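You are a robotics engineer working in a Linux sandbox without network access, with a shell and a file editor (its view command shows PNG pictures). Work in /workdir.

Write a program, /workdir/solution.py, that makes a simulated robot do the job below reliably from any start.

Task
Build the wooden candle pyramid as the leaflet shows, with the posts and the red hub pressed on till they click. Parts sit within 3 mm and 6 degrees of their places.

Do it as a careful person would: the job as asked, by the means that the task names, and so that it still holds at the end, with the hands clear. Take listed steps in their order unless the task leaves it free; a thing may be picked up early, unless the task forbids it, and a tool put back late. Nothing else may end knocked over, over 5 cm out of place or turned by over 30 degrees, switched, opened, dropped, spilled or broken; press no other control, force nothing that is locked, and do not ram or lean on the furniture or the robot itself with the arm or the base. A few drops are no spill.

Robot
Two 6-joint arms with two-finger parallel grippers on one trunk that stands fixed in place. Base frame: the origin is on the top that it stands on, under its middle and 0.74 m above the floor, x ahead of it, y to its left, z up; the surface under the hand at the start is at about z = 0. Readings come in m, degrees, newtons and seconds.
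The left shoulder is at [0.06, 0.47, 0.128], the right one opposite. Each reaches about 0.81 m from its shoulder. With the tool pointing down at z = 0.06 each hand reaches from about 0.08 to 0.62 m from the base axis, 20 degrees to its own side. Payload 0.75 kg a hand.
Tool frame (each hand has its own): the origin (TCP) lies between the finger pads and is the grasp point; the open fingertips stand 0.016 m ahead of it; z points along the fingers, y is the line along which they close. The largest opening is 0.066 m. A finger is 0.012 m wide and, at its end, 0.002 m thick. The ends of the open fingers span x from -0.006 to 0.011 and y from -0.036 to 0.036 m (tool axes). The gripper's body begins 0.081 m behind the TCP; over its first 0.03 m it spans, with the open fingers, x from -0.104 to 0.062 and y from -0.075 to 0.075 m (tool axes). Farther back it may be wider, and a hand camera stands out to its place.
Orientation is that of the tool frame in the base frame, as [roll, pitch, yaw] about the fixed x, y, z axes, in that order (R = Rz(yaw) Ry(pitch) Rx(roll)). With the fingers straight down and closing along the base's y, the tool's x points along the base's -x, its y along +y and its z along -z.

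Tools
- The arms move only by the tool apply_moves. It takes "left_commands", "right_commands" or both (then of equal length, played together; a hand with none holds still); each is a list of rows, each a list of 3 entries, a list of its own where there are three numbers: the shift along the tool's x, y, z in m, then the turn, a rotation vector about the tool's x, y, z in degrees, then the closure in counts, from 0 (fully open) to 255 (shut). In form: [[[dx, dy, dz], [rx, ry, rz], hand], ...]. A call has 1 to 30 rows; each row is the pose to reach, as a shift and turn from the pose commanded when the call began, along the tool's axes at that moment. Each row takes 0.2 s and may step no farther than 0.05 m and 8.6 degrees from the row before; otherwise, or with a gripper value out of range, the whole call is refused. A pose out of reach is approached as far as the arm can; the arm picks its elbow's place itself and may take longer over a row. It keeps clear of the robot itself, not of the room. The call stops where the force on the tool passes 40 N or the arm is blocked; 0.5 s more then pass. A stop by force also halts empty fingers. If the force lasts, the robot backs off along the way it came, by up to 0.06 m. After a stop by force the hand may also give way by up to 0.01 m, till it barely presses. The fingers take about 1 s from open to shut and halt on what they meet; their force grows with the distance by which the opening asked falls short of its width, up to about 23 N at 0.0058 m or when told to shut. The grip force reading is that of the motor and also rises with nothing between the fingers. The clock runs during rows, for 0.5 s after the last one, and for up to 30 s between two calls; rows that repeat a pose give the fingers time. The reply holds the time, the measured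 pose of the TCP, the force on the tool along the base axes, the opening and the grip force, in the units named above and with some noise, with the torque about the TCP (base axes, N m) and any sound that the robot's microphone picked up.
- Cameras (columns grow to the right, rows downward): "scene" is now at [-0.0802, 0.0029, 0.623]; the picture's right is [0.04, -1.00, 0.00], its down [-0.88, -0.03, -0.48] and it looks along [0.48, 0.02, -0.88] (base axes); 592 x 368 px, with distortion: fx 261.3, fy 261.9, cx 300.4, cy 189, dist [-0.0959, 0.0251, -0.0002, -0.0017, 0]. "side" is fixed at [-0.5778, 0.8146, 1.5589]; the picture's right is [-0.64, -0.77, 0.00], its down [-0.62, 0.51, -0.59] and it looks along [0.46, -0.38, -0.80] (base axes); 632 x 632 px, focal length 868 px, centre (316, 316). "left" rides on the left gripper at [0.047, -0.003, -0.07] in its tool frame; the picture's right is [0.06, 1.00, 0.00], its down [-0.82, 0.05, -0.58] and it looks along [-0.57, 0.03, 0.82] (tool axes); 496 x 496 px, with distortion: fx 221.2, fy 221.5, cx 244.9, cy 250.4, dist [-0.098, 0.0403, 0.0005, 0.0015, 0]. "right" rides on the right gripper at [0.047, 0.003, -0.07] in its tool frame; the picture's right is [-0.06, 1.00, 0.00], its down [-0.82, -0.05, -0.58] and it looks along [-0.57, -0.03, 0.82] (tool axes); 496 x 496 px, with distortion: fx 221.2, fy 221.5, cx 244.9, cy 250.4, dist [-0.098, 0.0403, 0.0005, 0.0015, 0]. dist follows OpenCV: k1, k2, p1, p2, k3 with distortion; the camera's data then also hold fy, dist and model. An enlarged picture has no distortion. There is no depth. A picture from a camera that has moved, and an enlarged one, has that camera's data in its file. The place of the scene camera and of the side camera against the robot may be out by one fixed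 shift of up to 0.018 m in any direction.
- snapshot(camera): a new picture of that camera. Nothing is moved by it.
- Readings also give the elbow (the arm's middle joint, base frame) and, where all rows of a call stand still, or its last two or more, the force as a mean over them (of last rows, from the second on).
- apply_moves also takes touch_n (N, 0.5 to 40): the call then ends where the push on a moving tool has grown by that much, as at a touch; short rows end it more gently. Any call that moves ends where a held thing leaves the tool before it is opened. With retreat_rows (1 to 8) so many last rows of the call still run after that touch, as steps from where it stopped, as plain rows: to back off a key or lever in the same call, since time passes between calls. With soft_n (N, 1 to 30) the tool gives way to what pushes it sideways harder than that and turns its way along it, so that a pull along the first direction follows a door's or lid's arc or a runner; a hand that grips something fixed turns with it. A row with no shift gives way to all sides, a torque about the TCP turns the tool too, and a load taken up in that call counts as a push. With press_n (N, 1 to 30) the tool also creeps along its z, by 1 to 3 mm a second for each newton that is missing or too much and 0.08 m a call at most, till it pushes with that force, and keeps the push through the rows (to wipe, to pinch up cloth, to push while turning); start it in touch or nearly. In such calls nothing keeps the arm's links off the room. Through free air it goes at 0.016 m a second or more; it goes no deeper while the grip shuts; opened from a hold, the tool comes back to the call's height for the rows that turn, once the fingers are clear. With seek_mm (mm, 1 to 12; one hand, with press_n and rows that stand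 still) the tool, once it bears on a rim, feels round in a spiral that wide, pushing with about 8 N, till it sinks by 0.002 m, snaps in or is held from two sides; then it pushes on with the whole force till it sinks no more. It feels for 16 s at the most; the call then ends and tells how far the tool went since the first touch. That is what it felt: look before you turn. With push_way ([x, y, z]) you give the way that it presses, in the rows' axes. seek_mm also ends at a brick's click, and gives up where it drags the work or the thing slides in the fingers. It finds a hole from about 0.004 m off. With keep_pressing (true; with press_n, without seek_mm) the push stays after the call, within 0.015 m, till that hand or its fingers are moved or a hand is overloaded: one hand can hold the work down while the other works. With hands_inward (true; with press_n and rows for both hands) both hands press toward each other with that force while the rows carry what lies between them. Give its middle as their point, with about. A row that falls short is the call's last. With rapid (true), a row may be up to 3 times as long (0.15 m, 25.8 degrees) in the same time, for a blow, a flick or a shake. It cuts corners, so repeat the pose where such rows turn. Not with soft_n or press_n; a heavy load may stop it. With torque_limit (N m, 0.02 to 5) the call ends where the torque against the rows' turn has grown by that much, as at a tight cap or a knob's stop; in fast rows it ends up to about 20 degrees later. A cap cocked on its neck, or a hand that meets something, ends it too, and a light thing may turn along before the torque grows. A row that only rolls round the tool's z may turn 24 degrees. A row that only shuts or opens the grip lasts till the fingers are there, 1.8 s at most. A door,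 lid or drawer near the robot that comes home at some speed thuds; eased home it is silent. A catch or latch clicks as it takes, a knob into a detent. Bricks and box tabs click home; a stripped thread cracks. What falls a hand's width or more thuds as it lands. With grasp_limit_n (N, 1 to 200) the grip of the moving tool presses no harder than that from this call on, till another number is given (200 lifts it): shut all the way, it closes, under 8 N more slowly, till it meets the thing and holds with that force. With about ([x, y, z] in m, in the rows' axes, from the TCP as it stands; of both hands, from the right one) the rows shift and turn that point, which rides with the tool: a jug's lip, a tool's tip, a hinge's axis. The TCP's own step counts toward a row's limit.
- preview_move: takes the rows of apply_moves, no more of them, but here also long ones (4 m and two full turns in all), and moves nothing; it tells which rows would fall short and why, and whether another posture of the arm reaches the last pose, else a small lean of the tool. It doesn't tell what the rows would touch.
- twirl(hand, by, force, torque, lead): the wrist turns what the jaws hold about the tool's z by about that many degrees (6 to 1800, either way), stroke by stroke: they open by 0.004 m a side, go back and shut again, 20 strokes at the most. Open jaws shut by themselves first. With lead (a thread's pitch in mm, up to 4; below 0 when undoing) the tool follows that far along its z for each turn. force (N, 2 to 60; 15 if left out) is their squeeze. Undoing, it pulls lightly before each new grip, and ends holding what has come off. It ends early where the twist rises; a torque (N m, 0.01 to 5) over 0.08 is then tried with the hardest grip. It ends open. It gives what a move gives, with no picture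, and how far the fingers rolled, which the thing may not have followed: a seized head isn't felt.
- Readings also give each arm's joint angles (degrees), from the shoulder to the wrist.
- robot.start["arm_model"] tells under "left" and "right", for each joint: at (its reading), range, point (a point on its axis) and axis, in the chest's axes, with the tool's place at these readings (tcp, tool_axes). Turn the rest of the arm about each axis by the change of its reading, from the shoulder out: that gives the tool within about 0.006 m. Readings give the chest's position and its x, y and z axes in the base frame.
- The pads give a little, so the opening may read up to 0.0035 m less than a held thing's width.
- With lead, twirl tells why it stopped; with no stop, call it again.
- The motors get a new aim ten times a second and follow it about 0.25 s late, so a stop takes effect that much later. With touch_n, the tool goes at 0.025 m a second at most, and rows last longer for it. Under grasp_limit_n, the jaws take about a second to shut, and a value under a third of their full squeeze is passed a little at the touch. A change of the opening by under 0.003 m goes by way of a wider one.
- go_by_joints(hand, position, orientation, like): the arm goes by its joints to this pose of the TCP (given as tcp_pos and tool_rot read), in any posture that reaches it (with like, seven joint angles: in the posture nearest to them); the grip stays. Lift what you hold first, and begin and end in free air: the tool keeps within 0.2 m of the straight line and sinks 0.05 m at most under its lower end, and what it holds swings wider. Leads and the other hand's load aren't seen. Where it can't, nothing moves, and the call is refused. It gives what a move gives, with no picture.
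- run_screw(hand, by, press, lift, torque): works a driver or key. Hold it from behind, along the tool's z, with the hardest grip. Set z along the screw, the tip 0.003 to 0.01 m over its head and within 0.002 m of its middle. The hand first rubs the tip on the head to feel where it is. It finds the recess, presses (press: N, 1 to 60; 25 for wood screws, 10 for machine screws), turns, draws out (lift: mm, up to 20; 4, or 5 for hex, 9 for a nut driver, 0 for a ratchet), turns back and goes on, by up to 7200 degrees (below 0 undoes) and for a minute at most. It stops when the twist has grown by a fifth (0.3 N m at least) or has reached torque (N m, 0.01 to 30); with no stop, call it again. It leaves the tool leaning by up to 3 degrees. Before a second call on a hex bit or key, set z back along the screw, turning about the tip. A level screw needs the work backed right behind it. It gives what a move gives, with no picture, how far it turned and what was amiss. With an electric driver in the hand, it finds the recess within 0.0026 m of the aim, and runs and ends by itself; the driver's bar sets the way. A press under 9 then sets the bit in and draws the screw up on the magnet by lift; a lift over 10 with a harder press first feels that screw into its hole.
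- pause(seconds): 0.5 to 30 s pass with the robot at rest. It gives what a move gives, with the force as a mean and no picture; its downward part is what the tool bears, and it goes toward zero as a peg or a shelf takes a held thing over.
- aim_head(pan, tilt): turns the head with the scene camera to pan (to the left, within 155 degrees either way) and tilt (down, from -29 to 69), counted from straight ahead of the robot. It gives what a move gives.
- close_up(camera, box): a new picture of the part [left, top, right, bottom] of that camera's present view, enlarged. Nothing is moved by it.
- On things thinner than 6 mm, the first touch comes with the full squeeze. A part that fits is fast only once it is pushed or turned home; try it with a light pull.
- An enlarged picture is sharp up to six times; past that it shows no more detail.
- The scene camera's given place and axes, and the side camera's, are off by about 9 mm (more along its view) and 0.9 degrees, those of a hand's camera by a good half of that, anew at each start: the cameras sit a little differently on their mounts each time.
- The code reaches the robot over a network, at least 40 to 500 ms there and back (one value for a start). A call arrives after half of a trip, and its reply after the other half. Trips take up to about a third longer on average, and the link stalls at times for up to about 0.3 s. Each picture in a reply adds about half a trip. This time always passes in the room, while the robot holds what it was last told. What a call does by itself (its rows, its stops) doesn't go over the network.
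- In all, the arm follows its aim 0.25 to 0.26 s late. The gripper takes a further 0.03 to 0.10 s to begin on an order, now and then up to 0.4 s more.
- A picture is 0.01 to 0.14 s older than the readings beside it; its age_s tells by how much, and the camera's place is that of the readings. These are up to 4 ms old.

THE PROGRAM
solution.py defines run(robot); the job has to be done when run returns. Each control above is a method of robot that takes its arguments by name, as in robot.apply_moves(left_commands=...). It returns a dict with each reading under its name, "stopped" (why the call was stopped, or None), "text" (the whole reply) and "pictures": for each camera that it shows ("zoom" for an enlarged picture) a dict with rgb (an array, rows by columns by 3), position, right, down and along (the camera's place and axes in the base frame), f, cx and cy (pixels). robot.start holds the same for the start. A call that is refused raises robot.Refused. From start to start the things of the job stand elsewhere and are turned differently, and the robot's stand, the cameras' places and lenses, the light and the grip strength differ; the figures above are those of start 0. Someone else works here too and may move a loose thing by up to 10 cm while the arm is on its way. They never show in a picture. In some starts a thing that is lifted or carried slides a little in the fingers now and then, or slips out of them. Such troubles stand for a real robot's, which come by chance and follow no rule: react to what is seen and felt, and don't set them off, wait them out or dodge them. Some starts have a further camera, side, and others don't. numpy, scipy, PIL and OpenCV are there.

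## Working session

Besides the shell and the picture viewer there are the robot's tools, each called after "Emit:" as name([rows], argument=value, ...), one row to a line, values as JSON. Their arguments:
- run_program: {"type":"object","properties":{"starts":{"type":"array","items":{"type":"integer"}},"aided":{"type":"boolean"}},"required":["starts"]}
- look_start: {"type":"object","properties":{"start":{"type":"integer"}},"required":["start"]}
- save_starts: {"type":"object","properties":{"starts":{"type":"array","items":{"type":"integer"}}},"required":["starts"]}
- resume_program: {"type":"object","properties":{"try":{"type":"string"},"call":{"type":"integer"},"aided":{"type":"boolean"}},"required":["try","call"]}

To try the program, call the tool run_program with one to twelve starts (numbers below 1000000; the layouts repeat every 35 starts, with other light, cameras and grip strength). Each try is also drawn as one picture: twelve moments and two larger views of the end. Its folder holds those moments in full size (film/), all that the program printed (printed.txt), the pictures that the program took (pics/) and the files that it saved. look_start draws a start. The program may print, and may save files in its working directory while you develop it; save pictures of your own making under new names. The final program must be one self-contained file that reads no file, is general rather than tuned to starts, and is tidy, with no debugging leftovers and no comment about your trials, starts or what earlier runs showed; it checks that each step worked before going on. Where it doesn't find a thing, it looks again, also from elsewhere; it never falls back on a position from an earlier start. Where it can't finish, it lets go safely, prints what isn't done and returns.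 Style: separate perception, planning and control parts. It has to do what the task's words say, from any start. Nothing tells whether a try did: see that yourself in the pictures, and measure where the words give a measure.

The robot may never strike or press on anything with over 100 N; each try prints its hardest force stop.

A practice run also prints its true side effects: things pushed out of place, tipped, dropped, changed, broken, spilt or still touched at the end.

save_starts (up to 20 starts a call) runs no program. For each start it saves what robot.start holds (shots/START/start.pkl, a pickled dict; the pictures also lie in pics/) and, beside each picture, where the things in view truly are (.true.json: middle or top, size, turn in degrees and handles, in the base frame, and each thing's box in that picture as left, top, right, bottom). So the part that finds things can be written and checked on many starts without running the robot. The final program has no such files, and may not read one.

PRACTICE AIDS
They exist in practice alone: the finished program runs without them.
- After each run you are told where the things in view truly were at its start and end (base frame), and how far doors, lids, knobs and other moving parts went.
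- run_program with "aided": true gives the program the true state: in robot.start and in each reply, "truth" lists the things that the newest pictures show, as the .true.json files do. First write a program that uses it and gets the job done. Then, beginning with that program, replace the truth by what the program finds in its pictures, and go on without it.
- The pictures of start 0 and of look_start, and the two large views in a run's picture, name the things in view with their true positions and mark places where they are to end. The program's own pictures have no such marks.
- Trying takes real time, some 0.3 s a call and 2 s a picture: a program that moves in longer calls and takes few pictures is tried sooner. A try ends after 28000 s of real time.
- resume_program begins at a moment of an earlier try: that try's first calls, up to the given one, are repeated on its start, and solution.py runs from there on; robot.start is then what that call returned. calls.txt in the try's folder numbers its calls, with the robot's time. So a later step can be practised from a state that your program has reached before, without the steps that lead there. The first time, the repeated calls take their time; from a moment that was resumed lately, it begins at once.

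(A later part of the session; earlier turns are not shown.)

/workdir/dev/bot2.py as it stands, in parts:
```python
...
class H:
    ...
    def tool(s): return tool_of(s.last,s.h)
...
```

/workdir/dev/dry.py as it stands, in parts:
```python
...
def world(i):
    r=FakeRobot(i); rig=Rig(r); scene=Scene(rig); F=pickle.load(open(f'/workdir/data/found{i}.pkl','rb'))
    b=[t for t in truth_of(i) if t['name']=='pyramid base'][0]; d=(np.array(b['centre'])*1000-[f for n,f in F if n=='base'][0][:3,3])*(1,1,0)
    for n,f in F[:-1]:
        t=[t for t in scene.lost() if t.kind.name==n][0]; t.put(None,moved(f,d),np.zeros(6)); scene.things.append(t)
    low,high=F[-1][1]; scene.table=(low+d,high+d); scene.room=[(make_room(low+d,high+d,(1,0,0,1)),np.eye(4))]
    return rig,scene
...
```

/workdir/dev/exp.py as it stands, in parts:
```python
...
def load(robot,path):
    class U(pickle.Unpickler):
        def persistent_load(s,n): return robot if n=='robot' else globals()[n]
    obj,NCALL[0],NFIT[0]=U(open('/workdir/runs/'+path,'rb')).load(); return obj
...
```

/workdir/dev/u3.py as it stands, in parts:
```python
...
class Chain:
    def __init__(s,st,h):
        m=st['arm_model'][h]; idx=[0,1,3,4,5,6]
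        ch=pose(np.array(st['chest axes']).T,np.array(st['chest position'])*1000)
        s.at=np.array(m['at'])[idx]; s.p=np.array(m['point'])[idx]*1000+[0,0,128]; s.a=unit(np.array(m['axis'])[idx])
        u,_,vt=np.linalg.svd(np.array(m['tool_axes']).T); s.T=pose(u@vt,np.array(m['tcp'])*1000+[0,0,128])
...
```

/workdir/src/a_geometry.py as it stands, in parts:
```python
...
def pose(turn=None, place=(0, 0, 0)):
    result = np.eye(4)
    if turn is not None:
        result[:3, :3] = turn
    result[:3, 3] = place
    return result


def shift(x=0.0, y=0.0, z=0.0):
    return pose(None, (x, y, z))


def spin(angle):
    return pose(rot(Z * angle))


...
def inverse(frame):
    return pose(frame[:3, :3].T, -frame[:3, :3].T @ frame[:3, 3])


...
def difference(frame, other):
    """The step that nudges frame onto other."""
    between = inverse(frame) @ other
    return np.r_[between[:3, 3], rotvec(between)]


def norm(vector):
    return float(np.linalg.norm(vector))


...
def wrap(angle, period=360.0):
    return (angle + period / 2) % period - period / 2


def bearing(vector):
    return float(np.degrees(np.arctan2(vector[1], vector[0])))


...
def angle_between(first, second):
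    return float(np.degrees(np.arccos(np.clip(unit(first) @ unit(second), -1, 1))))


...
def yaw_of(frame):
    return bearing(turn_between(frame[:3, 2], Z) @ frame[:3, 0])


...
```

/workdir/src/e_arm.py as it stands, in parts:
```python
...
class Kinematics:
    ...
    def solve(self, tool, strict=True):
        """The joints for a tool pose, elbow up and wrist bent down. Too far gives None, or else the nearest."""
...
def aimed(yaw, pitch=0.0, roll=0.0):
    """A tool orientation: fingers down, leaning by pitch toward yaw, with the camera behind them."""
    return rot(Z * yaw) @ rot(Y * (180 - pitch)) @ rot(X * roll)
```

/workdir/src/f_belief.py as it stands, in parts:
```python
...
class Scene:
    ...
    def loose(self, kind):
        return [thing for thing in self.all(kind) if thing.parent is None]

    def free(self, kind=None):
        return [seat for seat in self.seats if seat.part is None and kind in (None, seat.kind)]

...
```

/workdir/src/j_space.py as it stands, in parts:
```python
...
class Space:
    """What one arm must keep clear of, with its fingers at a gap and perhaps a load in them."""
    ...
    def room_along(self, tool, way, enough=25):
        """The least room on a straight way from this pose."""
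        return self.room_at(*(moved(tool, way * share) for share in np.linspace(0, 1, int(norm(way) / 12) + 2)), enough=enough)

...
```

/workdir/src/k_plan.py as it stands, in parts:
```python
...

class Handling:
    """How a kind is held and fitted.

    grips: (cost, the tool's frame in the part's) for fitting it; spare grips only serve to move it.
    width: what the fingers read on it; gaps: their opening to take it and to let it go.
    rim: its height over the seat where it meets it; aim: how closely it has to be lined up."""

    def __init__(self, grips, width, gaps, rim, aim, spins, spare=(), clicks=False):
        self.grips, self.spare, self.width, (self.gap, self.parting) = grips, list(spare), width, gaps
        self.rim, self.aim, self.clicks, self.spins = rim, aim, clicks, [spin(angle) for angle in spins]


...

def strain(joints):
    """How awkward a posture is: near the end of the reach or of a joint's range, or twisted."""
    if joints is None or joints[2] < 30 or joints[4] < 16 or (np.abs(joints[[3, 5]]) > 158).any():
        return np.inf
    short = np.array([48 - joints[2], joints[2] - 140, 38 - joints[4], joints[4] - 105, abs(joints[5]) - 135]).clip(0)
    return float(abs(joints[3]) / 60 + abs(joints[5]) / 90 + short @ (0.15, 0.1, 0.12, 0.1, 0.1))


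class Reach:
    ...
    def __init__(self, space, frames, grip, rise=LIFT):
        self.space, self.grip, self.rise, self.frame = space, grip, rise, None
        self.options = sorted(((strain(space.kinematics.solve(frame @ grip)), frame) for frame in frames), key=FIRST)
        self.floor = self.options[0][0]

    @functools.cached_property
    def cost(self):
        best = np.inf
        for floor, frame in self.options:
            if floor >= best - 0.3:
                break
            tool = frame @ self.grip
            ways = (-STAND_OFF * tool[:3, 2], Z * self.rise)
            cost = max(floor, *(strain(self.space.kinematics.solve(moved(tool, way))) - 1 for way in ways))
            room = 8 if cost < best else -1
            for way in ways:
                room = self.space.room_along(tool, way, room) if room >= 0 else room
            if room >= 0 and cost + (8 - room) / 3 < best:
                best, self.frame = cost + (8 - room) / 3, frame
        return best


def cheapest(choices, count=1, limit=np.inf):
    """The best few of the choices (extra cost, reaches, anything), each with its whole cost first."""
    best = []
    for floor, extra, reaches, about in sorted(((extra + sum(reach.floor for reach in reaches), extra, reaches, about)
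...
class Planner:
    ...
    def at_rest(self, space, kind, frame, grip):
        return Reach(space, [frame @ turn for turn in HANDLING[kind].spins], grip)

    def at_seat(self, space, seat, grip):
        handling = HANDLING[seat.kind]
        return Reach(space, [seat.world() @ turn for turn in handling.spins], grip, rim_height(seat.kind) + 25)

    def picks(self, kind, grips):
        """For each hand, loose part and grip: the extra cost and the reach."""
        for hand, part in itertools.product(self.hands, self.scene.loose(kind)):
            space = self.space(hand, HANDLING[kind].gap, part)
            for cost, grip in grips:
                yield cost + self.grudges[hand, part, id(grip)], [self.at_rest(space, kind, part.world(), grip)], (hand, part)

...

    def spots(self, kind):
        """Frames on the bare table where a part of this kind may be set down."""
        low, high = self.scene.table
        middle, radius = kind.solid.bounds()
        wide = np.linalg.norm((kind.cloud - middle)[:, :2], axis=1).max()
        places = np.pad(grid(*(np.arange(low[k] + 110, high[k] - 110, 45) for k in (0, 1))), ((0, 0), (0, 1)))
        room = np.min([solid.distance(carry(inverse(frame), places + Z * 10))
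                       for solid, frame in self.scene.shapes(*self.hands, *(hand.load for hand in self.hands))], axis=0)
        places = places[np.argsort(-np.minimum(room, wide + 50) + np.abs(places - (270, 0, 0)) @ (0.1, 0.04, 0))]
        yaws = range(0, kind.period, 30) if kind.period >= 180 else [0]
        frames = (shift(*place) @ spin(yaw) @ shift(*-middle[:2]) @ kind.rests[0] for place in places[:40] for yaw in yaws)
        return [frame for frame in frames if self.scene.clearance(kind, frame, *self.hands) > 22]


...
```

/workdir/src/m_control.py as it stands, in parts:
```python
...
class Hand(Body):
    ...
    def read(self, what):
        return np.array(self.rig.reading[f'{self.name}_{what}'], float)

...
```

```bash
cd /workdir; export OMP_NUM_THREADS=1
cat > dev/x1.py <<'E'
__name__='x'; exec(open('/workdir/dev/dry.py').read())
def why(scene,hand,part,tool,gap):
    q=hand.kinematics.solve(tool)
    if q is None: return 'far'
    if not np.isfinite(strain(q)): return 'J3' if q[2]<30 else 'J5' if q[4]<16 else 'J4' if abs(q[3])>158 else 'J6'
    worst=[]
    for name,sh in [('table',[])]+[(t.kind.name,[(t.kind.solid,t.world())]) for t in scene.things if t is not part]+[('stand',[(STAND,np.eye(4))]),('room',scene.room)]:
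        sp=Space(hand.kinematics,sh,gap,np.zeros((0,3))); r=min(sp.room_along(tool,-45*tool[:3,2]),sp.room_along(tool,35*Z))
        if r<0: return f'{name[:4]}{r:.0f}' if np.isfinite(r) else 'hov'
        worst.append(r)
    return f'OK{min(worst):.0f}/{strain(q):.0f}'
for i in map(int,sys.argv[1:]):
    rig,scene=world(i); H=HANDLING[VANE]; scene.things=[t for t in scene.things if t.kind in (VANE,RACK,LEAFLET,BASE)]
    for v in scene.all(VANE):
        W=v.world(); L=rig.hands['left']; d=W[:3,3]-L.kinematics.shoulder
        res=[why(scene,L,v,W@g,22) for _,g in H.grips+H.spare]
        if not any('OK' in r for r in res[:4]): print(i,W[:3,3].round(),f'yaw {yaw_of(W):.0f} dist {norm(d[:2]):.0f} rel {wrap(yaw_of(W)+180-bearing(d)):.0f}',*res[:4],'|',*res[4:8],'|',*res[8:],'' if any('OK' in r for r in res) else '<<<<')
E
python3 dev/x1.py $(seq 0 19)
```

```text
0 [527. 347.  13.] yaw -124 dist 483 rel 71 hov leaf-21 leaf-14 leaf-7 | leaf-15 hov far far | J3 hov leaf-13 tabl-0 <<<<
1 [102. 226.  13.] yaw -42 dist 248 rel -142 J6 J6 J6 J6 | OK5/1 OK7/1 OK6/5 J5 | OK6/7 J6 J6 J6 
2 [541.  83.  13.] yaw -100 dist 617 rel 119 far far far far | far far far far | far far far far <<<<
2 [497. 408.  13.] yaw -92 dist 441 rel 96 hov hov hov hov | hov hov OK3/1 OK4/1 | leaf-2 hov hov tabl-1 
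2 [461. 249.  13.] yaw -18 dist 458 rel -169 J6 J6 J6 far | leaf-46 OK6/1 OK6/1 OK2/3 | OK6/5 J6 J6 far 
3 [468. 202.  13.] yaw -55 dist 488 rel 158 J3 far far far | far leaf-12 OK5/1 OK4/2 | OK6/3 J3 far far 
3 [366. 409.  13.] yaw 65 dist 312 rel -104 J6 J6 J6 J6 | OK5/1 OK6/4 J5 J6 | J5 J6 J6 J6 
3 [483. 370.  13.] yaw 69 dist 434 rel -98 J6 J6 J6 J6 | OK5/1 OK7/4 OK4/6 J6 | J5 J6 J6 J6 
4 [111.  34.  13.] yaw 113 dist 439 rel 16 stan-32 stan-21 stan-20 stan-17 | stan-17 stan-34 stan-24 tabl-2 | stan-28 stan-33 stan-22 tabl-1 <<<<
4 [491. 166.  13.] yaw -127 dist 528 rel 88 far far far far | far far far far | far far far far <<<<
5 [153. 102.  13.] yaw 161 dist 380 rel 57 stan-3 stan-31 stan-32 stan-19 | stan-31 stan-0 OK5/1 OK4/1 | OK6/1 OK1/1 stan-31 tabl-1 
5 [490. 448.  13.] yaw 73 dist 430 rel -104 J6 J6 J6 J6 | OK5/1 OK6/3 J5 J6 | J5 J6 J6 J6 
5 [453. 249.  13.] yaw 49 dist 451 rel -101 J6 J6 J6 J6 | OK5/1 OK2/3 rack-2 J6 | J5 J6 J6 J6 
6 [509. 353.  13.] yaw -113 dist 464 rel 82 hov leaf-40 leaf-34 leaf-29 | leaf-35 hov hov hov | hov hov leaf-33 tabl-1 <<<<
6 [287. 232.  13.] yaw 39 dist 329 rel -95 J6 J6 J6 J6 | OK5/1 J5 J6 J6 | J5 J6 J6 J6 
7 [552.  92.  13.] yaw -99 dist 620 rel 119 far far far far | far far far far | far far far far <<<<
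7 [444. 261.  13.] yaw 38 dist 437 rel -113 J6 J6 J6 J6 | rack-0 rack-3 J5 J6 | J5 J6 J6 J6 <<<<
7 [241. 197.  13.] yaw 17 dist 327 rel -107 J6 J6 J6 J6 | OK5/1 OK7/3 J5 J6 | J5 J6 J6 J6 
8 [483. 242.  13.] yaw -84 dist 480 rel 124 far far far far | far J3 leaf-7 leaf-2 | leaf-9 far far far <<<<
8 [212. 489.  13.] yaw 100 dist 154 rel -87 J6 J6 tabl-22 tabl-20 | tabl-4 hov J6 J6 | hov J6 tabl-22 tabl-11 <<<<
8 [444. 289.  13.] yaw 52 dist 425 rel -103 J6 J6 J6 J6 | rack-3 rack-5 J5 J6 | J5 J6 J6 J6 <<<<
9 [112. 306.  13.] yaw 47 dist 172 rel -61 hov J6 J6 hov | hov J6 J6 J6 | tabl-1 hov J6 tabl-20 <<<<
9 [504. 123.  13.] yaw -77 dist 563 rel 141 far far far far | far far far leaf-12 | far far far far <<<<
9 [461. 470.  13.] yaw 28 dist 401 rel -152 J6 J6 J6 J6 | OK5/1 OK6/1 OK6/2 J5 | OK6/5 J6 J6 J6 
9 [441. 197.  13.] yaw 49 dist 468 rel -96 rack-2 J6 J6 J6 | OK1/1 rack-1 rack-4 J6 | rack-4 rack-0 J6 J6 
11 [490. 313.  13.] yaw -69 dist 458 rel 131 hov far far far | far leaf-16 leaf-1 OK4/1 | leaf-3 hov far far 
11 [196. 254.  13.] yaw 65 dist 255 rel -57 J5 J6 J6 hov | OK4/6 J6 J6 J6 | OK6/2 J5 J6 tabl-0 
11 [540. 167.  13.] yaw -109 dist 567 rel 103 far far far far | far far far far | far far far far <<<<
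11 [163. 446.  13.] yaw 46 dist 106 rel -121 tabl-38 tabl-29 tabl-3 stan-8 | tabl-0 hov hov hov | hov tabl-43 tabl-6 tabl-0 <<<<
12 [472. 365.  13.] yaw 55 dist 425 rel -110 J6 J6 J6 J6 | OK5/1 OK6/2 J5 J6 | J5 J6 J6 J6 
13 [197.  46.  13.] yaw -158 dist 446 rel 94 hov hov hov hov | hov hov OK6/1 OK5/1 | OK6/1 hov hov hov 
13 [473. 286.  13.] yaw -42 dist 452 rel 162 tabl-4 hov far far | J3 OK4/1 OK6/1 OK5/2 | OK6/2 OK1/4 far far 
14 [ 91. 119.  13.] yaw -11 dist 352 rel -106 J6 J6 J6 J6 | OK5/1 OK7/3 J5 J6 | J5 J6 J6 J6 
14 [480. 256.  13.] yaw -96 dist 472 rel 111 far far far far | far hov leaf-35 leaf-35 | leaf-34 far far far <<<<
14 [ 92. 332.  13.] yaw 18 dist 142 rel -85 J6 J6 tabl-26 tabl-25 | tabl-10 hov J6 J6 | hov J6 tabl-27 tabl-21 <<<<
14 [474. 304.  13.] yaw 101 dist 446 rel -58 J5 J5 J6 J6 | J5 J6 J6 J6 | OK0/1 J5 J6 J6 
15 [510. 112.  13.] yaw -72 dist 575 rel 147 far far far far | far far far leaf-9 | far far far far <<<<
15 [454. 355.  13.] yaw -10 dist 410 rel -173 J6 J6 J6 J6 | leaf-32 OK6/1 OK3/1 rack-6 | OK5/4 J6 J6 J6 
16 [496. 265.  13.] yaw -72 dist 482 rel 133 far far far far | far hov leaf-17 leaf-9 | leaf-18 far far far <<<<
16 [498. 304.  13.] yaw 101 dist 469 rel -58 J5 J5 J6 J6 | J5 J6 J6 J6 | OK6/1 J5 J6 J6 
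17 [159. 175.  13.] yaw 11 dist 311 rel -97 J6 J6 J6 J6 | OK5/1 OK7/5 J6 J6 | J5 J6 J6 J6 
17 [128. -72.  13.] yaw 86 dist 546 rel -11 stan-35 stan-30 stan-29 stan-30 | stan-29 J6 J6 far | stan-19 stan-29 stan-27 tabl-1 <<<<
17 [406. 201.  13.] yaw 47 dist 438 rel -95 J6 J6 J6 J6 | OK2/1 rack-1 rack-4 J6 | J5 rack-0 J6 J6 
18 [132. 173.  13.] yaw 44 dist 306 rel -59 J5 J6 J6 J6 | OK5/6 J6 J6 J6 | OK6/1 J5 J6 J6 
18 [500.  50.  13.] yaw -95 dist 608 rel 129 far far far far | far far far far | far far far far <<<<
18 [511. 438.  13.] yaw -93 dist 452 rel 91 hov hov hov hov | hov hov hov OK4/2 | hov hov hov tabl-1 
18 [462. 196.  13.] yaw 78 dist 486 rel -68 J5 rack-3 J6 J6 | rack-6 OK1/4 J6 J6 | rack-0 J5 J6 J6 
19 [474. 159.  13.] yaw 82 dist 518 rel -61 J5 J5 J6 J6 | rack-7 OK1/5 J6 J6 | OK1/1 J5 rack-7 J6 
19 [592. 365.  13.] yaw 115 dist 543 rel -54 J5 J5 J6 J6 | J5 J6 J6 J6 | leaf-12 OK5/3 J5 J6 
```

```bash
cd /workdir; export OMP_NUM_THREADS=1
python3 - <<'E'
import pickle
d=pickle.load(open('/workdir/shots/0/start.pkl','rb')); m=d['arm_model']['left']; print(m if not isinstance(m,dict) else [(k,v if k!='joints' else [j['range'] for j in v]) for k,v in m.items()])
p='/workdir/src/k_plan.py'; s=open(p).read()
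i=s.index("class Handling:"); j=s.index("def strain(")
s=s[:i]+'''class Grip:
    """The tool's frame in a part's, and the opening with which to take it. A spare grip only serves to move it."""

    def __init__(self, cost, frame, gap, spare=False):
        self.cost, self.frame, self.gap, self.spare = cost, frame, gap, spare


def pinches(z, depth, gap, best, fallen):
    """Grips on a turned part at the height z, with the TCP short of its axis by depth; and one to right it."""
    grips = [(abs(pitch - best) / 12, z, depth, pitch, False) for pitch in (10, 20, 30, 40)] + [(2, *fallen, True)]
    return [Grip(cost, pose(aimed(0, pitch), Z * z) @ shift(-1, 0, -depth), gap, spare) for cost, z, depth, pitch, spare in grips]


def nip(frame, yaw, pitch, beyond=0.0):
    """The tool on a straight part, with the fingertips this far beyond the frame's origin."""
    return frame @ pose(aimed(yaw, pitch)) @ shift(-2, 0, beyond - FINGER_TIP)


def crossbar_grips():
    return [Grip(abs(pitch - 20) / 12 + abs(x) / 15, nip(shift(x, 0, 5), 180, pitch), 40, abs(x) > 30 or pitch < 0)
            for x in (0, -30, 30, -60, 60) for pitch in (-15, 5, 20, 35)]


def vane_grips():
    grips = [Grip(abs(pitch - 22) / 12, nip(shift(1, 0, 3.5), 180, pitch), 22) for pitch in (10, 20, 30, 40)]
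    for yaw, pitch in itertools.product((0, 180), (-30, -10, 10, 25, 40)):
        for roll in range(0, 360, 15):
            stem = pose(rot(X * roll), (14, 0, 5.1))
            grips.append(Grip(1 + abs(wrap(roll, 90)) / 30, nip(stem, yaw, pitch, 3 + abs(wrap(roll, 90)) / 20), 24, True))
        for roll in (0, 180):
            blade = pose(rot(X * (BLADE_TWIST + roll)), (54, 0, 5))
            grips.append(Grip(4, nip(blade, yaw, pitch, 3.5), 48, True))
    return grips


class Handling:
    """How a kind is held and fitted.

    parting: the opening that lets it go; rim: its height over the seat where it meets it;
    aim: how closely it has to be lined up; spins: the turns about its axis that make no difference."""

    def __init__(self, grips, parting, rim, aim, spins=range(0, 360, 15), clicks=False):
        self.grips, self.parting, self.rim, self.aim, self.clicks = grips, parting, rim, aim, clicks
        self.spins = [spin(angle) for angle in spins]


HANDLING = {
    TURNTABLE: Handling(pinches(50, 4, 40, 28, (50, 4, 55)), 40, 12, 0.9),
    SNOWMAN: Handling(pinches(15, 9, 38, 28, (14, 9, 50)), 36, 7.8, 0.9),
    POST: Handling(pinches(52, 4, 36, 20, (56, 10, 48)), 34, 12.2, 0.8, clicks=True),
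    CANDLE: Handling(pinches(38, 6, 32, 22, (32, 13.5, 48)), 30, 11.2, 0.9),
    CROSSBAR: Handling(crossbar_grips(), 38, 16, 0.7, (0, 180)),
    HUB: Handling(pinches(26, 10, 34, 20, (26, 10, 48)), 32, 12, 0.8, clicks=True),
    VANE: Handling(vane_grips(), 17, 13, 0.6, (0,)),
}
STAND_OFF, LIFT = 45, 35
Move = collections.namedtuple('Move', 'cost hand part grip hold seat spot')


'''+s[j:]
s=s.replace('''        self.options = sorted(((strain(space.kinematics.solve(frame @ grip)), frame) for frame in frames), key=FIRST)
        self.floor = self.options[0][0]
''','''        self.options = sorted(((strain(space.kinematics.solve(frame @ grip.frame)), frame)
                               for frame in frames if frame[2] @ grip.frame[:, 2] < -0.5), key=FIRST)
        self.floor = self.options[0][0] if self.options else np.inf
''').replace("tool = frame @ self.grip\n","tool = frame @ self.grip.frame\n")
i=s.index("    def picks(self"); j=s.index("    def spots(")
s=s[:i]+'''    def picks(self, kind):
        """For each hand, loose part and grip: the extra cost and the reach."""
        for hand, part in itertools.product(self.hands, self.scene.loose(kind)):
            spaces = {gap: self.space(hand, gap, part) for gap in {grip.gap for grip in HANDLING[kind].grips}}
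            frame = part.world()
            for grip in HANDLING[kind].grips:
                yield grip.cost + self.grudges[hand, grip], [self.at_rest(spaces[grip.gap], kind, frame, grip)], (hand, part)

    def fittings(self, kind):
        """For each hand, free seat and grip: the extra cost and the reach."""
        for hand in self.hands:
            space = self.space(hand, HANDLING[kind].parting)
            for seat, grip in itertools.product(self.scene.free(kind), HANDLING[kind].grips):
                if not grip.spare:
                    yield grip.cost + self.grudges[hand, grip], [self.at_seat(space, seat, grip)], (hand, seat)

    def next_move(self, kind):
        """The best move of a loose part: straight to a seat, or to a spot from where it gets there."""
        picks, fittings = list(self.picks(kind)), list(self.fittings(kind))
        direct = [(extra, pick + fitting, (hand, part, seat))
                  for (extra, pick, (hand, part)), (_, fitting, (other, seat)) in itertools.product(picks, fittings)
                  if hand is other and pick[0].grip is fitting[0].grip]
        moves = [Move(cost, hand, part, pick.grip, pick.hold(part), seat, None)
                 for cost, (pick, _), (hand, part, seat) in cheapest(direct)]
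        if not moves or moves[0].cost > self.REGRIP + 6:
            moves += self.by_way_of_table(kind, picks, fittings, moves[0].cost if moves else np.inf)
        return min(moves, key=FIRST, default=None)

    def by_way_of_table(self, kind, picks, fittings, limit):
        firsts, lasts = (sum((cheapest([choice for choice in choices if choice[2][0] is hand], 2) for hand in self.hands), [])
                         for choices in (picks, fittings))
        spaces = {reach: self.space(hand, reach.grip.gap) for _, (reach,), (hand, _) in firsts + lasts}
        routes = []
        for spot in self.spots(kind) if firsts and lasts else ():
            puts, takes = ([(cost, reach, about, self.at_rest(spaces[reach], kind, spot, reach.grip))
                            for cost, (reach,), about in ends] for ends in (firsts, lasts))
            routes += [(self.REGRIP + put[0] + take[0], [put[3], take[3]], (put[1], *put[2]))
                       for put, take in itertools.product(puts, takes)]
        return [Move(cost, hand, part, pick.grip, pick.hold(part), None, put.frame)
                for cost, (put, _), (pick, hand, part) in cheapest(routes, limit=limit)]

'''+s[j:]
s=s.replace('''                best, self.frame = cost + (8 - room) / 3, frame
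        return best
''','''                best, self.frame = cost + (8 - room) / 3, frame
        return best

    def hold(self, part):
        """The tool's frame in the part's."""
        return inverse(part.world()) @ self.frame @ self.grip.frame
''')
open(p,'w').write(s)
E
cat > dev/x1.py <<'E'
__name__='x'; exec(open('/workdir/dev/dry.py').read())
for i in map(int,sys.argv[1:]):
    rig,scene=world(i); H=HANDLING[VANE]; scene.things=[t for t in scene.things if t.kind in (VANE,RACK,LEAFLET,BASE)]; P=Planner(scene); picks=list(P.picks(VANE))
    for v in scene.all(VANE):
        W=v.world(); L=rig.hands['left']; d=W[:3,3]-L.kinematics.shoulder; mine=[p for p in picks if p[2][1] is v]
        if cheapest([p for p in mine if not p[1][0].grip.spare]): continue
        out=[]
        for c,(r,),(h,_) in cheapest(mine,3):
            g=r.grip.frame; T=W@g; out.append(f'{h.name[0]} c{c:.1f} gap{r.grip.gap} gc{r.grip.cost:.1f} lean{angle_between(T[:3,2],-Z):.0f}')
        print(i,W[:3,3].round(),f'yaw {yaw_of(W):.0f} dist {norm(d[:2]):.0f}',' | '.join(out) or '<<<<<<')
E
python3 dev/x1.py $(seq 0 19)
```

```text
[('at', [41.07, 8.79, 0.0, 81.75, -0.04, 90.47, 40.84]), ('range', [[-175.0, 175.0], [-104.0, 70.0], [0.0, 0.0], [2.0, 178.0], [-175.0, 175.0], [-105.0, 126.0], [-175.0, 175.0]]), ('point', [[0.06, 0.47, -0.048], [0.06, 0.47, 0.0], [0.06, 0.47, 0.0], [0.1389, 0.4012, 0.2874], [0.2897, 0.2698, 0.2855], [0.3651, 0.2041, 0.2846], [0.3638, 0.2054, 0.1798]]), ('axis', [[0.0, 0.0, -1.0], [0.6569, 0.7539, 0.0], [0.0, 0.0, 0.0], [0.6569, 0.7539, 0.0], [-0.7539, 0.6569, 0.0094], [0.6569, 0.7539, 0.0006], [0.0129, -0.012, 0.9998]]), ('slides', [False, False, False, False, False, False, False]), ('tcp', [0.3626, 0.2065, 0.0849]), ('tool_axes', [[-0.9999, 0.0031, 0.0121], [0.0033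, 0.9999, 0.012], [-0.0121, 0.012, -0.9999]])]
0 [527. 347.  13.] yaw -124 dist 483 l c2.8 gap24 gc2.0 lean4 | l c3.2 gap24 gc2.0 lean4 | l c3.5 gap24 gc2.0 lean19
1 [102. 226.  13.] yaw -42 dist 248 l c2.4 gap24 gc2.0 lean1 | l c2.4 gap24 gc2.0 lean19 | l c2.6 gap24 gc2.0 lean39
2 [541.  83.  13.] yaw -100 dist 617 l c4.3 gap24 gc2.0 lean26 | l c4.6 gap24 gc2.5 lean19 | l c4.8 gap24 gc2.0 lean30
2 [497. 408.  13.] yaw -92 dist 441 l c3.0 gap24 gc2.0 lean4 | l c3.1 gap24 gc2.0 lean4 | l c3.2 gap24 gc1.5 lean18
2 [461. 249.  13.] yaw -18 dist 458 l c2.1 gap24 gc2.0 lean1 | l c2.1 gap24 gc2.0 lean16 | l c2.3 gap24 gc1.5 lean16
3 [468. 202.  13.] yaw -55 dist 488 l c2.3 gap24 gc2.0 lean3 | l c2.8 gap24 gc1.5 lean18 | l c2.8 gap24 gc2.0 lean16
3 [366. 409.  13.] yaw 65 dist 312 l c2.8 gap24 gc2.0 lean3 | l c2.9 gap24 gc2.0 lean19 | l c3.2 gap24 gc2.0 lean3
3 [483. 370.  13.] yaw 69 dist 434 l c2.9 gap24 gc2.0 lean3 | l c3.0 gap24 gc2.0 lean19 | l c3.1 gap24 gc2.0 lean3
4 [111.  34.  13.] yaw 113 dist 439 l c3.5 gap24 gc2.5 lean12 | r c3.7 gap24 gc2.5 lean12 | l c3.9 gap24 gc2.5 lean23
4 [491. 166.  13.] yaw -127 dist 528 l c3.5 gap24 gc2.0 lean19 | l c3.6 gap24 gc2.0 lean19 | l c3.9 gap24 gc2.0 lean38
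5 [153. 102.  13.] yaw 161 dist 380 l c2.6 gap24 gc2.0 lean2 | l c3.0 gap24 gc2.0 lean20 | l c3.0 gap24 gc1.5 lean16
5 [490. 448.  13.] yaw 73 dist 430 l c2.8 gap24 gc2.0 lean3 | l c3.0 gap24 gc2.0 lean19 | l c3.2 gap24 gc2.0 lean3
5 [453. 249.  13.] yaw 49 dist 451 l c2.8 gap24 gc2.0 lean3 | l c3.0 gap24 gc2.0 lean19 | l c3.2 gap24 gc2.0 lean3
6 [509. 353.  13.] yaw -113 dist 464 l c3.5 gap24 gc2.0 lean19 | l c3.7 gap24 gc2.0 lean19 | l c3.9 gap24 gc2.0 lean39
6 [287. 232.  13.] yaw 39 dist 329 l c2.9 gap24 gc2.0 lean3 | l c3.1 gap24 gc2.0 lean19 | l c3.1 gap24 gc2.0 lean3
7 [552.  92.  13.] yaw -99 dist 620 l c4.3 gap24 gc2.0 lean27 | l c4.6 gap24 gc2.5 lean20 | l c4.7 gap24 gc2.0 lean30
7 [119. 352.  13.] yaw 6 dist 132 l c3.5 gap24 gc2.0 lean39 | l c4.1 gap24 gc2.0 lean19 | l c4.3 gap24 gc1.5 lean42
7 [444. 261.  13.] yaw 38 dist 437 l c3.7 gap24 gc1.5 lean42 | l c4.1 gap24 gc2.0 lean19 | l c4.2 gap24 gc2.0 lean27
7 [241. 197.  13.] yaw 17 dist 327 l c2.8 gap24 gc2.0 lean1 | l c2.8 gap24 gc2.0 lean19 | l c3.2 gap24 gc1.5 lean25
8 [483. 242.  13.] yaw -84 dist 480 l c2.7 gap24 gc2.0 lean3 | l c3.0 gap24 gc1.5 lean18 | l c3.0 gap24 gc2.0 lean19
8 [212. 489.  13.] yaw 100 dist 154 l c4.1 gap24 gc2.0 lean39 | l c4.3 gap24 gc1.5 lean41 | l c4.3 gap24 gc2.0 lean26
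8 [444. 289.  13.] yaw 52 dist 425 l c4.7 gap24 gc2.0 lean34 | l c4.8 gap24 gc2.0 lean28 | l c5.1 gap24 gc2.0 lean31
9 [112. 306.  13.] yaw 47 dist 172 l c3.6 gap24 gc2.0 lean21 | l c4.2 gap24 gc2.0 lean1 | l c4.5 gap24 gc2.0 lean28
9 [504. 123.  13.] yaw -77 dist 563 l c3.0 gap24 gc2.0 lean17 | l c3.7 gap24 gc2.0 lean31 | l c3.7 gap24 gc2.5 lean12
9 [461. 470.  13.] yaw 28 dist 401 l c2.3 gap24 gc2.0 lean4 | l c2.5 gap24 gc2.0 lean19 | l c2.5 gap24 gc1.5 lean18
9 [441. 197.  13.] yaw 49 dist 468 l c3.2 gap24 gc2.0 lean19 | l c3.8 gap24 gc1.5 lean26 | l c3.8 gap24 gc2.0 lean3
11 [490. 313.  13.] yaw -69 dist 458 l c2.6 gap24 gc2.0 lean3 | l c2.9 gap24 gc2.0 lean19 | l c3.0 gap24 gc1.5 lean18
11 [196. 254.  13.] yaw 65 dist 255 l c2.8 gap24 gc2.0 lean3 | l c2.9 gap24 gc2.0 lean21 | l c3.2 gap24 gc1.5 lean27
11 [540. 167.  13.] yaw -109 dist 567 l c4.1 gap24 gc2.5 lean12 | l c4.3 gap24 gc2.5 lean12 | l c4.7 gap24 gc2.0 lean27
11 [163. 446.  13.] yaw 46 dist 106 l c4.5 gap24 gc1.5 lean46 | l c5.0 gap24 gc1.5 lean41 | l c5.1 gap24 gc1.5 lean46
12 [472. 365.  13.] yaw 55 dist 425 l c2.7 gap24 gc2.0 lean1 | l c2.7 gap24 gc1.5 lean16 | l c2.9 gap24 gc2.0 lean19
13 [197.  46.  13.] yaw -158 dist 446 r c2.6 gap24 gc2.0 lean3 | r c2.8 gap24 gc1.5 lean17 | l c3.0 gap24 gc2.0 lean3
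13 [473. 286.  13.] yaw -42 dist 452 l c2.3 gap24 gc2.0 lean3 | l c2.4 gap24 gc2.0 lean19 | l c2.7 gap24 gc2.0 lean16
14 [ 91. 119.  13.] yaw -11 dist 352 l c2.8 gap24 gc2.0 lean3 | l c2.9 gap24 gc2.0 lean19 | l c3.2 gap24 gc2.0 lean3
14 [480. 256.  13.] yaw -96 dist 472 l c2.8 gap24 gc2.0 lean4 | l c3.2 gap24 gc2.0 lean19 | l c3.2 gap24 gc2.0 lean4
14 [ 92. 332.  13.] yaw 18 dist 142 l c4.4 gap24 gc2.0 lean39 | l c4.5 gap24 gc1.5 lean41 | l c4.5 gap24 gc1.5 lean41
14 [474. 304.  13.] yaw 101 dist 446 l c3.0 gap24 gc2.0 lean2 | l c3.1 gap24 gc2.0 lean21 | l c3.5 gap24 gc2.0 lean2
15 [510. 112.  13.] yaw -72 dist 575 l c2.8 gap24 gc2.0 lean16 | l c3.5 gap24 gc2.0 lean31 | l c3.7 gap24 gc2.5 lean12
15 [454. 355.  13.] yaw -10 dist 410 l c2.1 gap24 gc2.0 lean3 | l c2.5 gap24 gc2.0 lean16 | l c2.6 gap24 gc1.5 lean18
16 [496. 265.  13.] yaw -72 dist 482 l c2.6 gap24 gc2.0 lean3 | l c2.9 gap24 gc2.0 lean19 | l c3.2 gap24 gc2.0 lean16
16 [498. 304.  13.] yaw 101 dist 469 l c2.7 gap24 gc2.0 lean2 | l c2.7 gap24 gc1.5 lean16 | l c2.9 gap24 gc2.0 lean21
17 [159. 175.  13.] yaw 11 dist 311 l c2.9 gap24 gc2.0 lean1 | l c3.0 gap24 gc2.0 lean19 | l c3.1 gap24 gc2.0 lean1
17 [128. -72.  13.] yaw 86 dist 546 r c2.1 gap24 gc2.0 lean3 | l c2.2 gap24 gc2.0 lean3 | r c2.3 gap24 gc2.0 lean20
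17 [406. 201.  13.] yaw 47 dist 438 l c3.1 gap24 gc2.0 lean19 | l c3.7 gap24 gc1.5 lean26 | l c3.8 gap24 gc2.0 lean3
18 [132. 173.  13.] yaw 44 dist 306 l c2.7 gap24 gc2.0 lean3 | l c2.9 gap24 gc2.0 lean21 | l c3.2 gap24 gc1.5 lean27
18 [500.  50.  13.] yaw -95 dist 608 l c3.7 gap24 gc2.0 lean31 | l c4.2 gap24 gc2.0 lean26 | r c4.3 gap24 gc2.0 lean49
18 [511. 438.  13.] yaw -93 dist 452 l c3.0 gap24 gc2.0 lean4 | l c3.0 gap24 gc2.0 lean4 | l c3.4 gap24 gc2.0 lean19
18 [462. 196.  13.] yaw 78 dist 486 l c2.8 gap24 gc2.0 lean1 | l c3.2 gap24 gc2.0 lean1 | l c3.3 gap24 gc2.0 lean19
19 [474. 159.  13.] yaw 82 dist 518 l c2.7 gap24 gc2.0 lean3 | l c3.1 gap24 gc2.0 lean21 | l c3.3 gap24 gc1.5 lean17
19 [592. 365.  13.] yaw 115 dist 543 l c3.8 gap24 gc2.0 lean19 | l c4.2 gap24 gc2.0 lean39 | l c4.2 gap24 gc2.0 lean34
```

```bash
cd /workdir; ls; wc -l src/*.py dev/*.py
```

```text
bak
data
dev
pics
runs
shots
solution.py
src
start0
   119 src/a_geometry.py
   147 src/b_solids.py
   184 src/c_parts.py
   210 src/d_vision.py
    56 src/e_arm.py
   164 src/f_belief.py
   129 src/g_eyes.py
   152 src/h_survey.py
    97 src/j_space.py
   198 src/k_plan.py
   173 src/m_control.py
    21 dev/bot2.py
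     8 dev/colors0.py
    57 dev/devlib.py
    23 dev/dry.py
   139 dev/exp.py
    17 dev/fake.py
    30 dev/lib.py
   114 dev/models0.py
    11 dev/mont.py
    19 dev/plot.py
    37 dev/s_full1.py
    15 dev/t1.py
    15 dev/t10.py
    27 dev/t11.py
    16 dev/t12.py
     5 dev/t2.py
    50 dev/t3.py
    55 dev/t4.py
    14 dev/t5.py
    33 dev/t6.py
     8 dev/t7.py
    56 dev/t8.py
    17 dev/t9.py
    29 dev/u1.py
    22 dev/u2.py
    29 dev/u3.py
    29 dev/u4.py
     3 dev/u5.py
    37 dev/u6.py
     5 dev/u7.py
    13 dev/u8.py
    10 dev/u9.py
     7 dev/v1.py
     6 dev/v2.py
     6 dev/v3.py
    25 dev/v4.py
     7 dev/w1.py
     6 dev/w2.py
    13 dev/w3.py
     5 dev/w4.py
    19 dev/w5.py
    10 dev/w6.py
    11 dev/w7.py
     6 dev/w8.py
     6 dev/w9.py
    10 dev/x1.py
  2730 total
```

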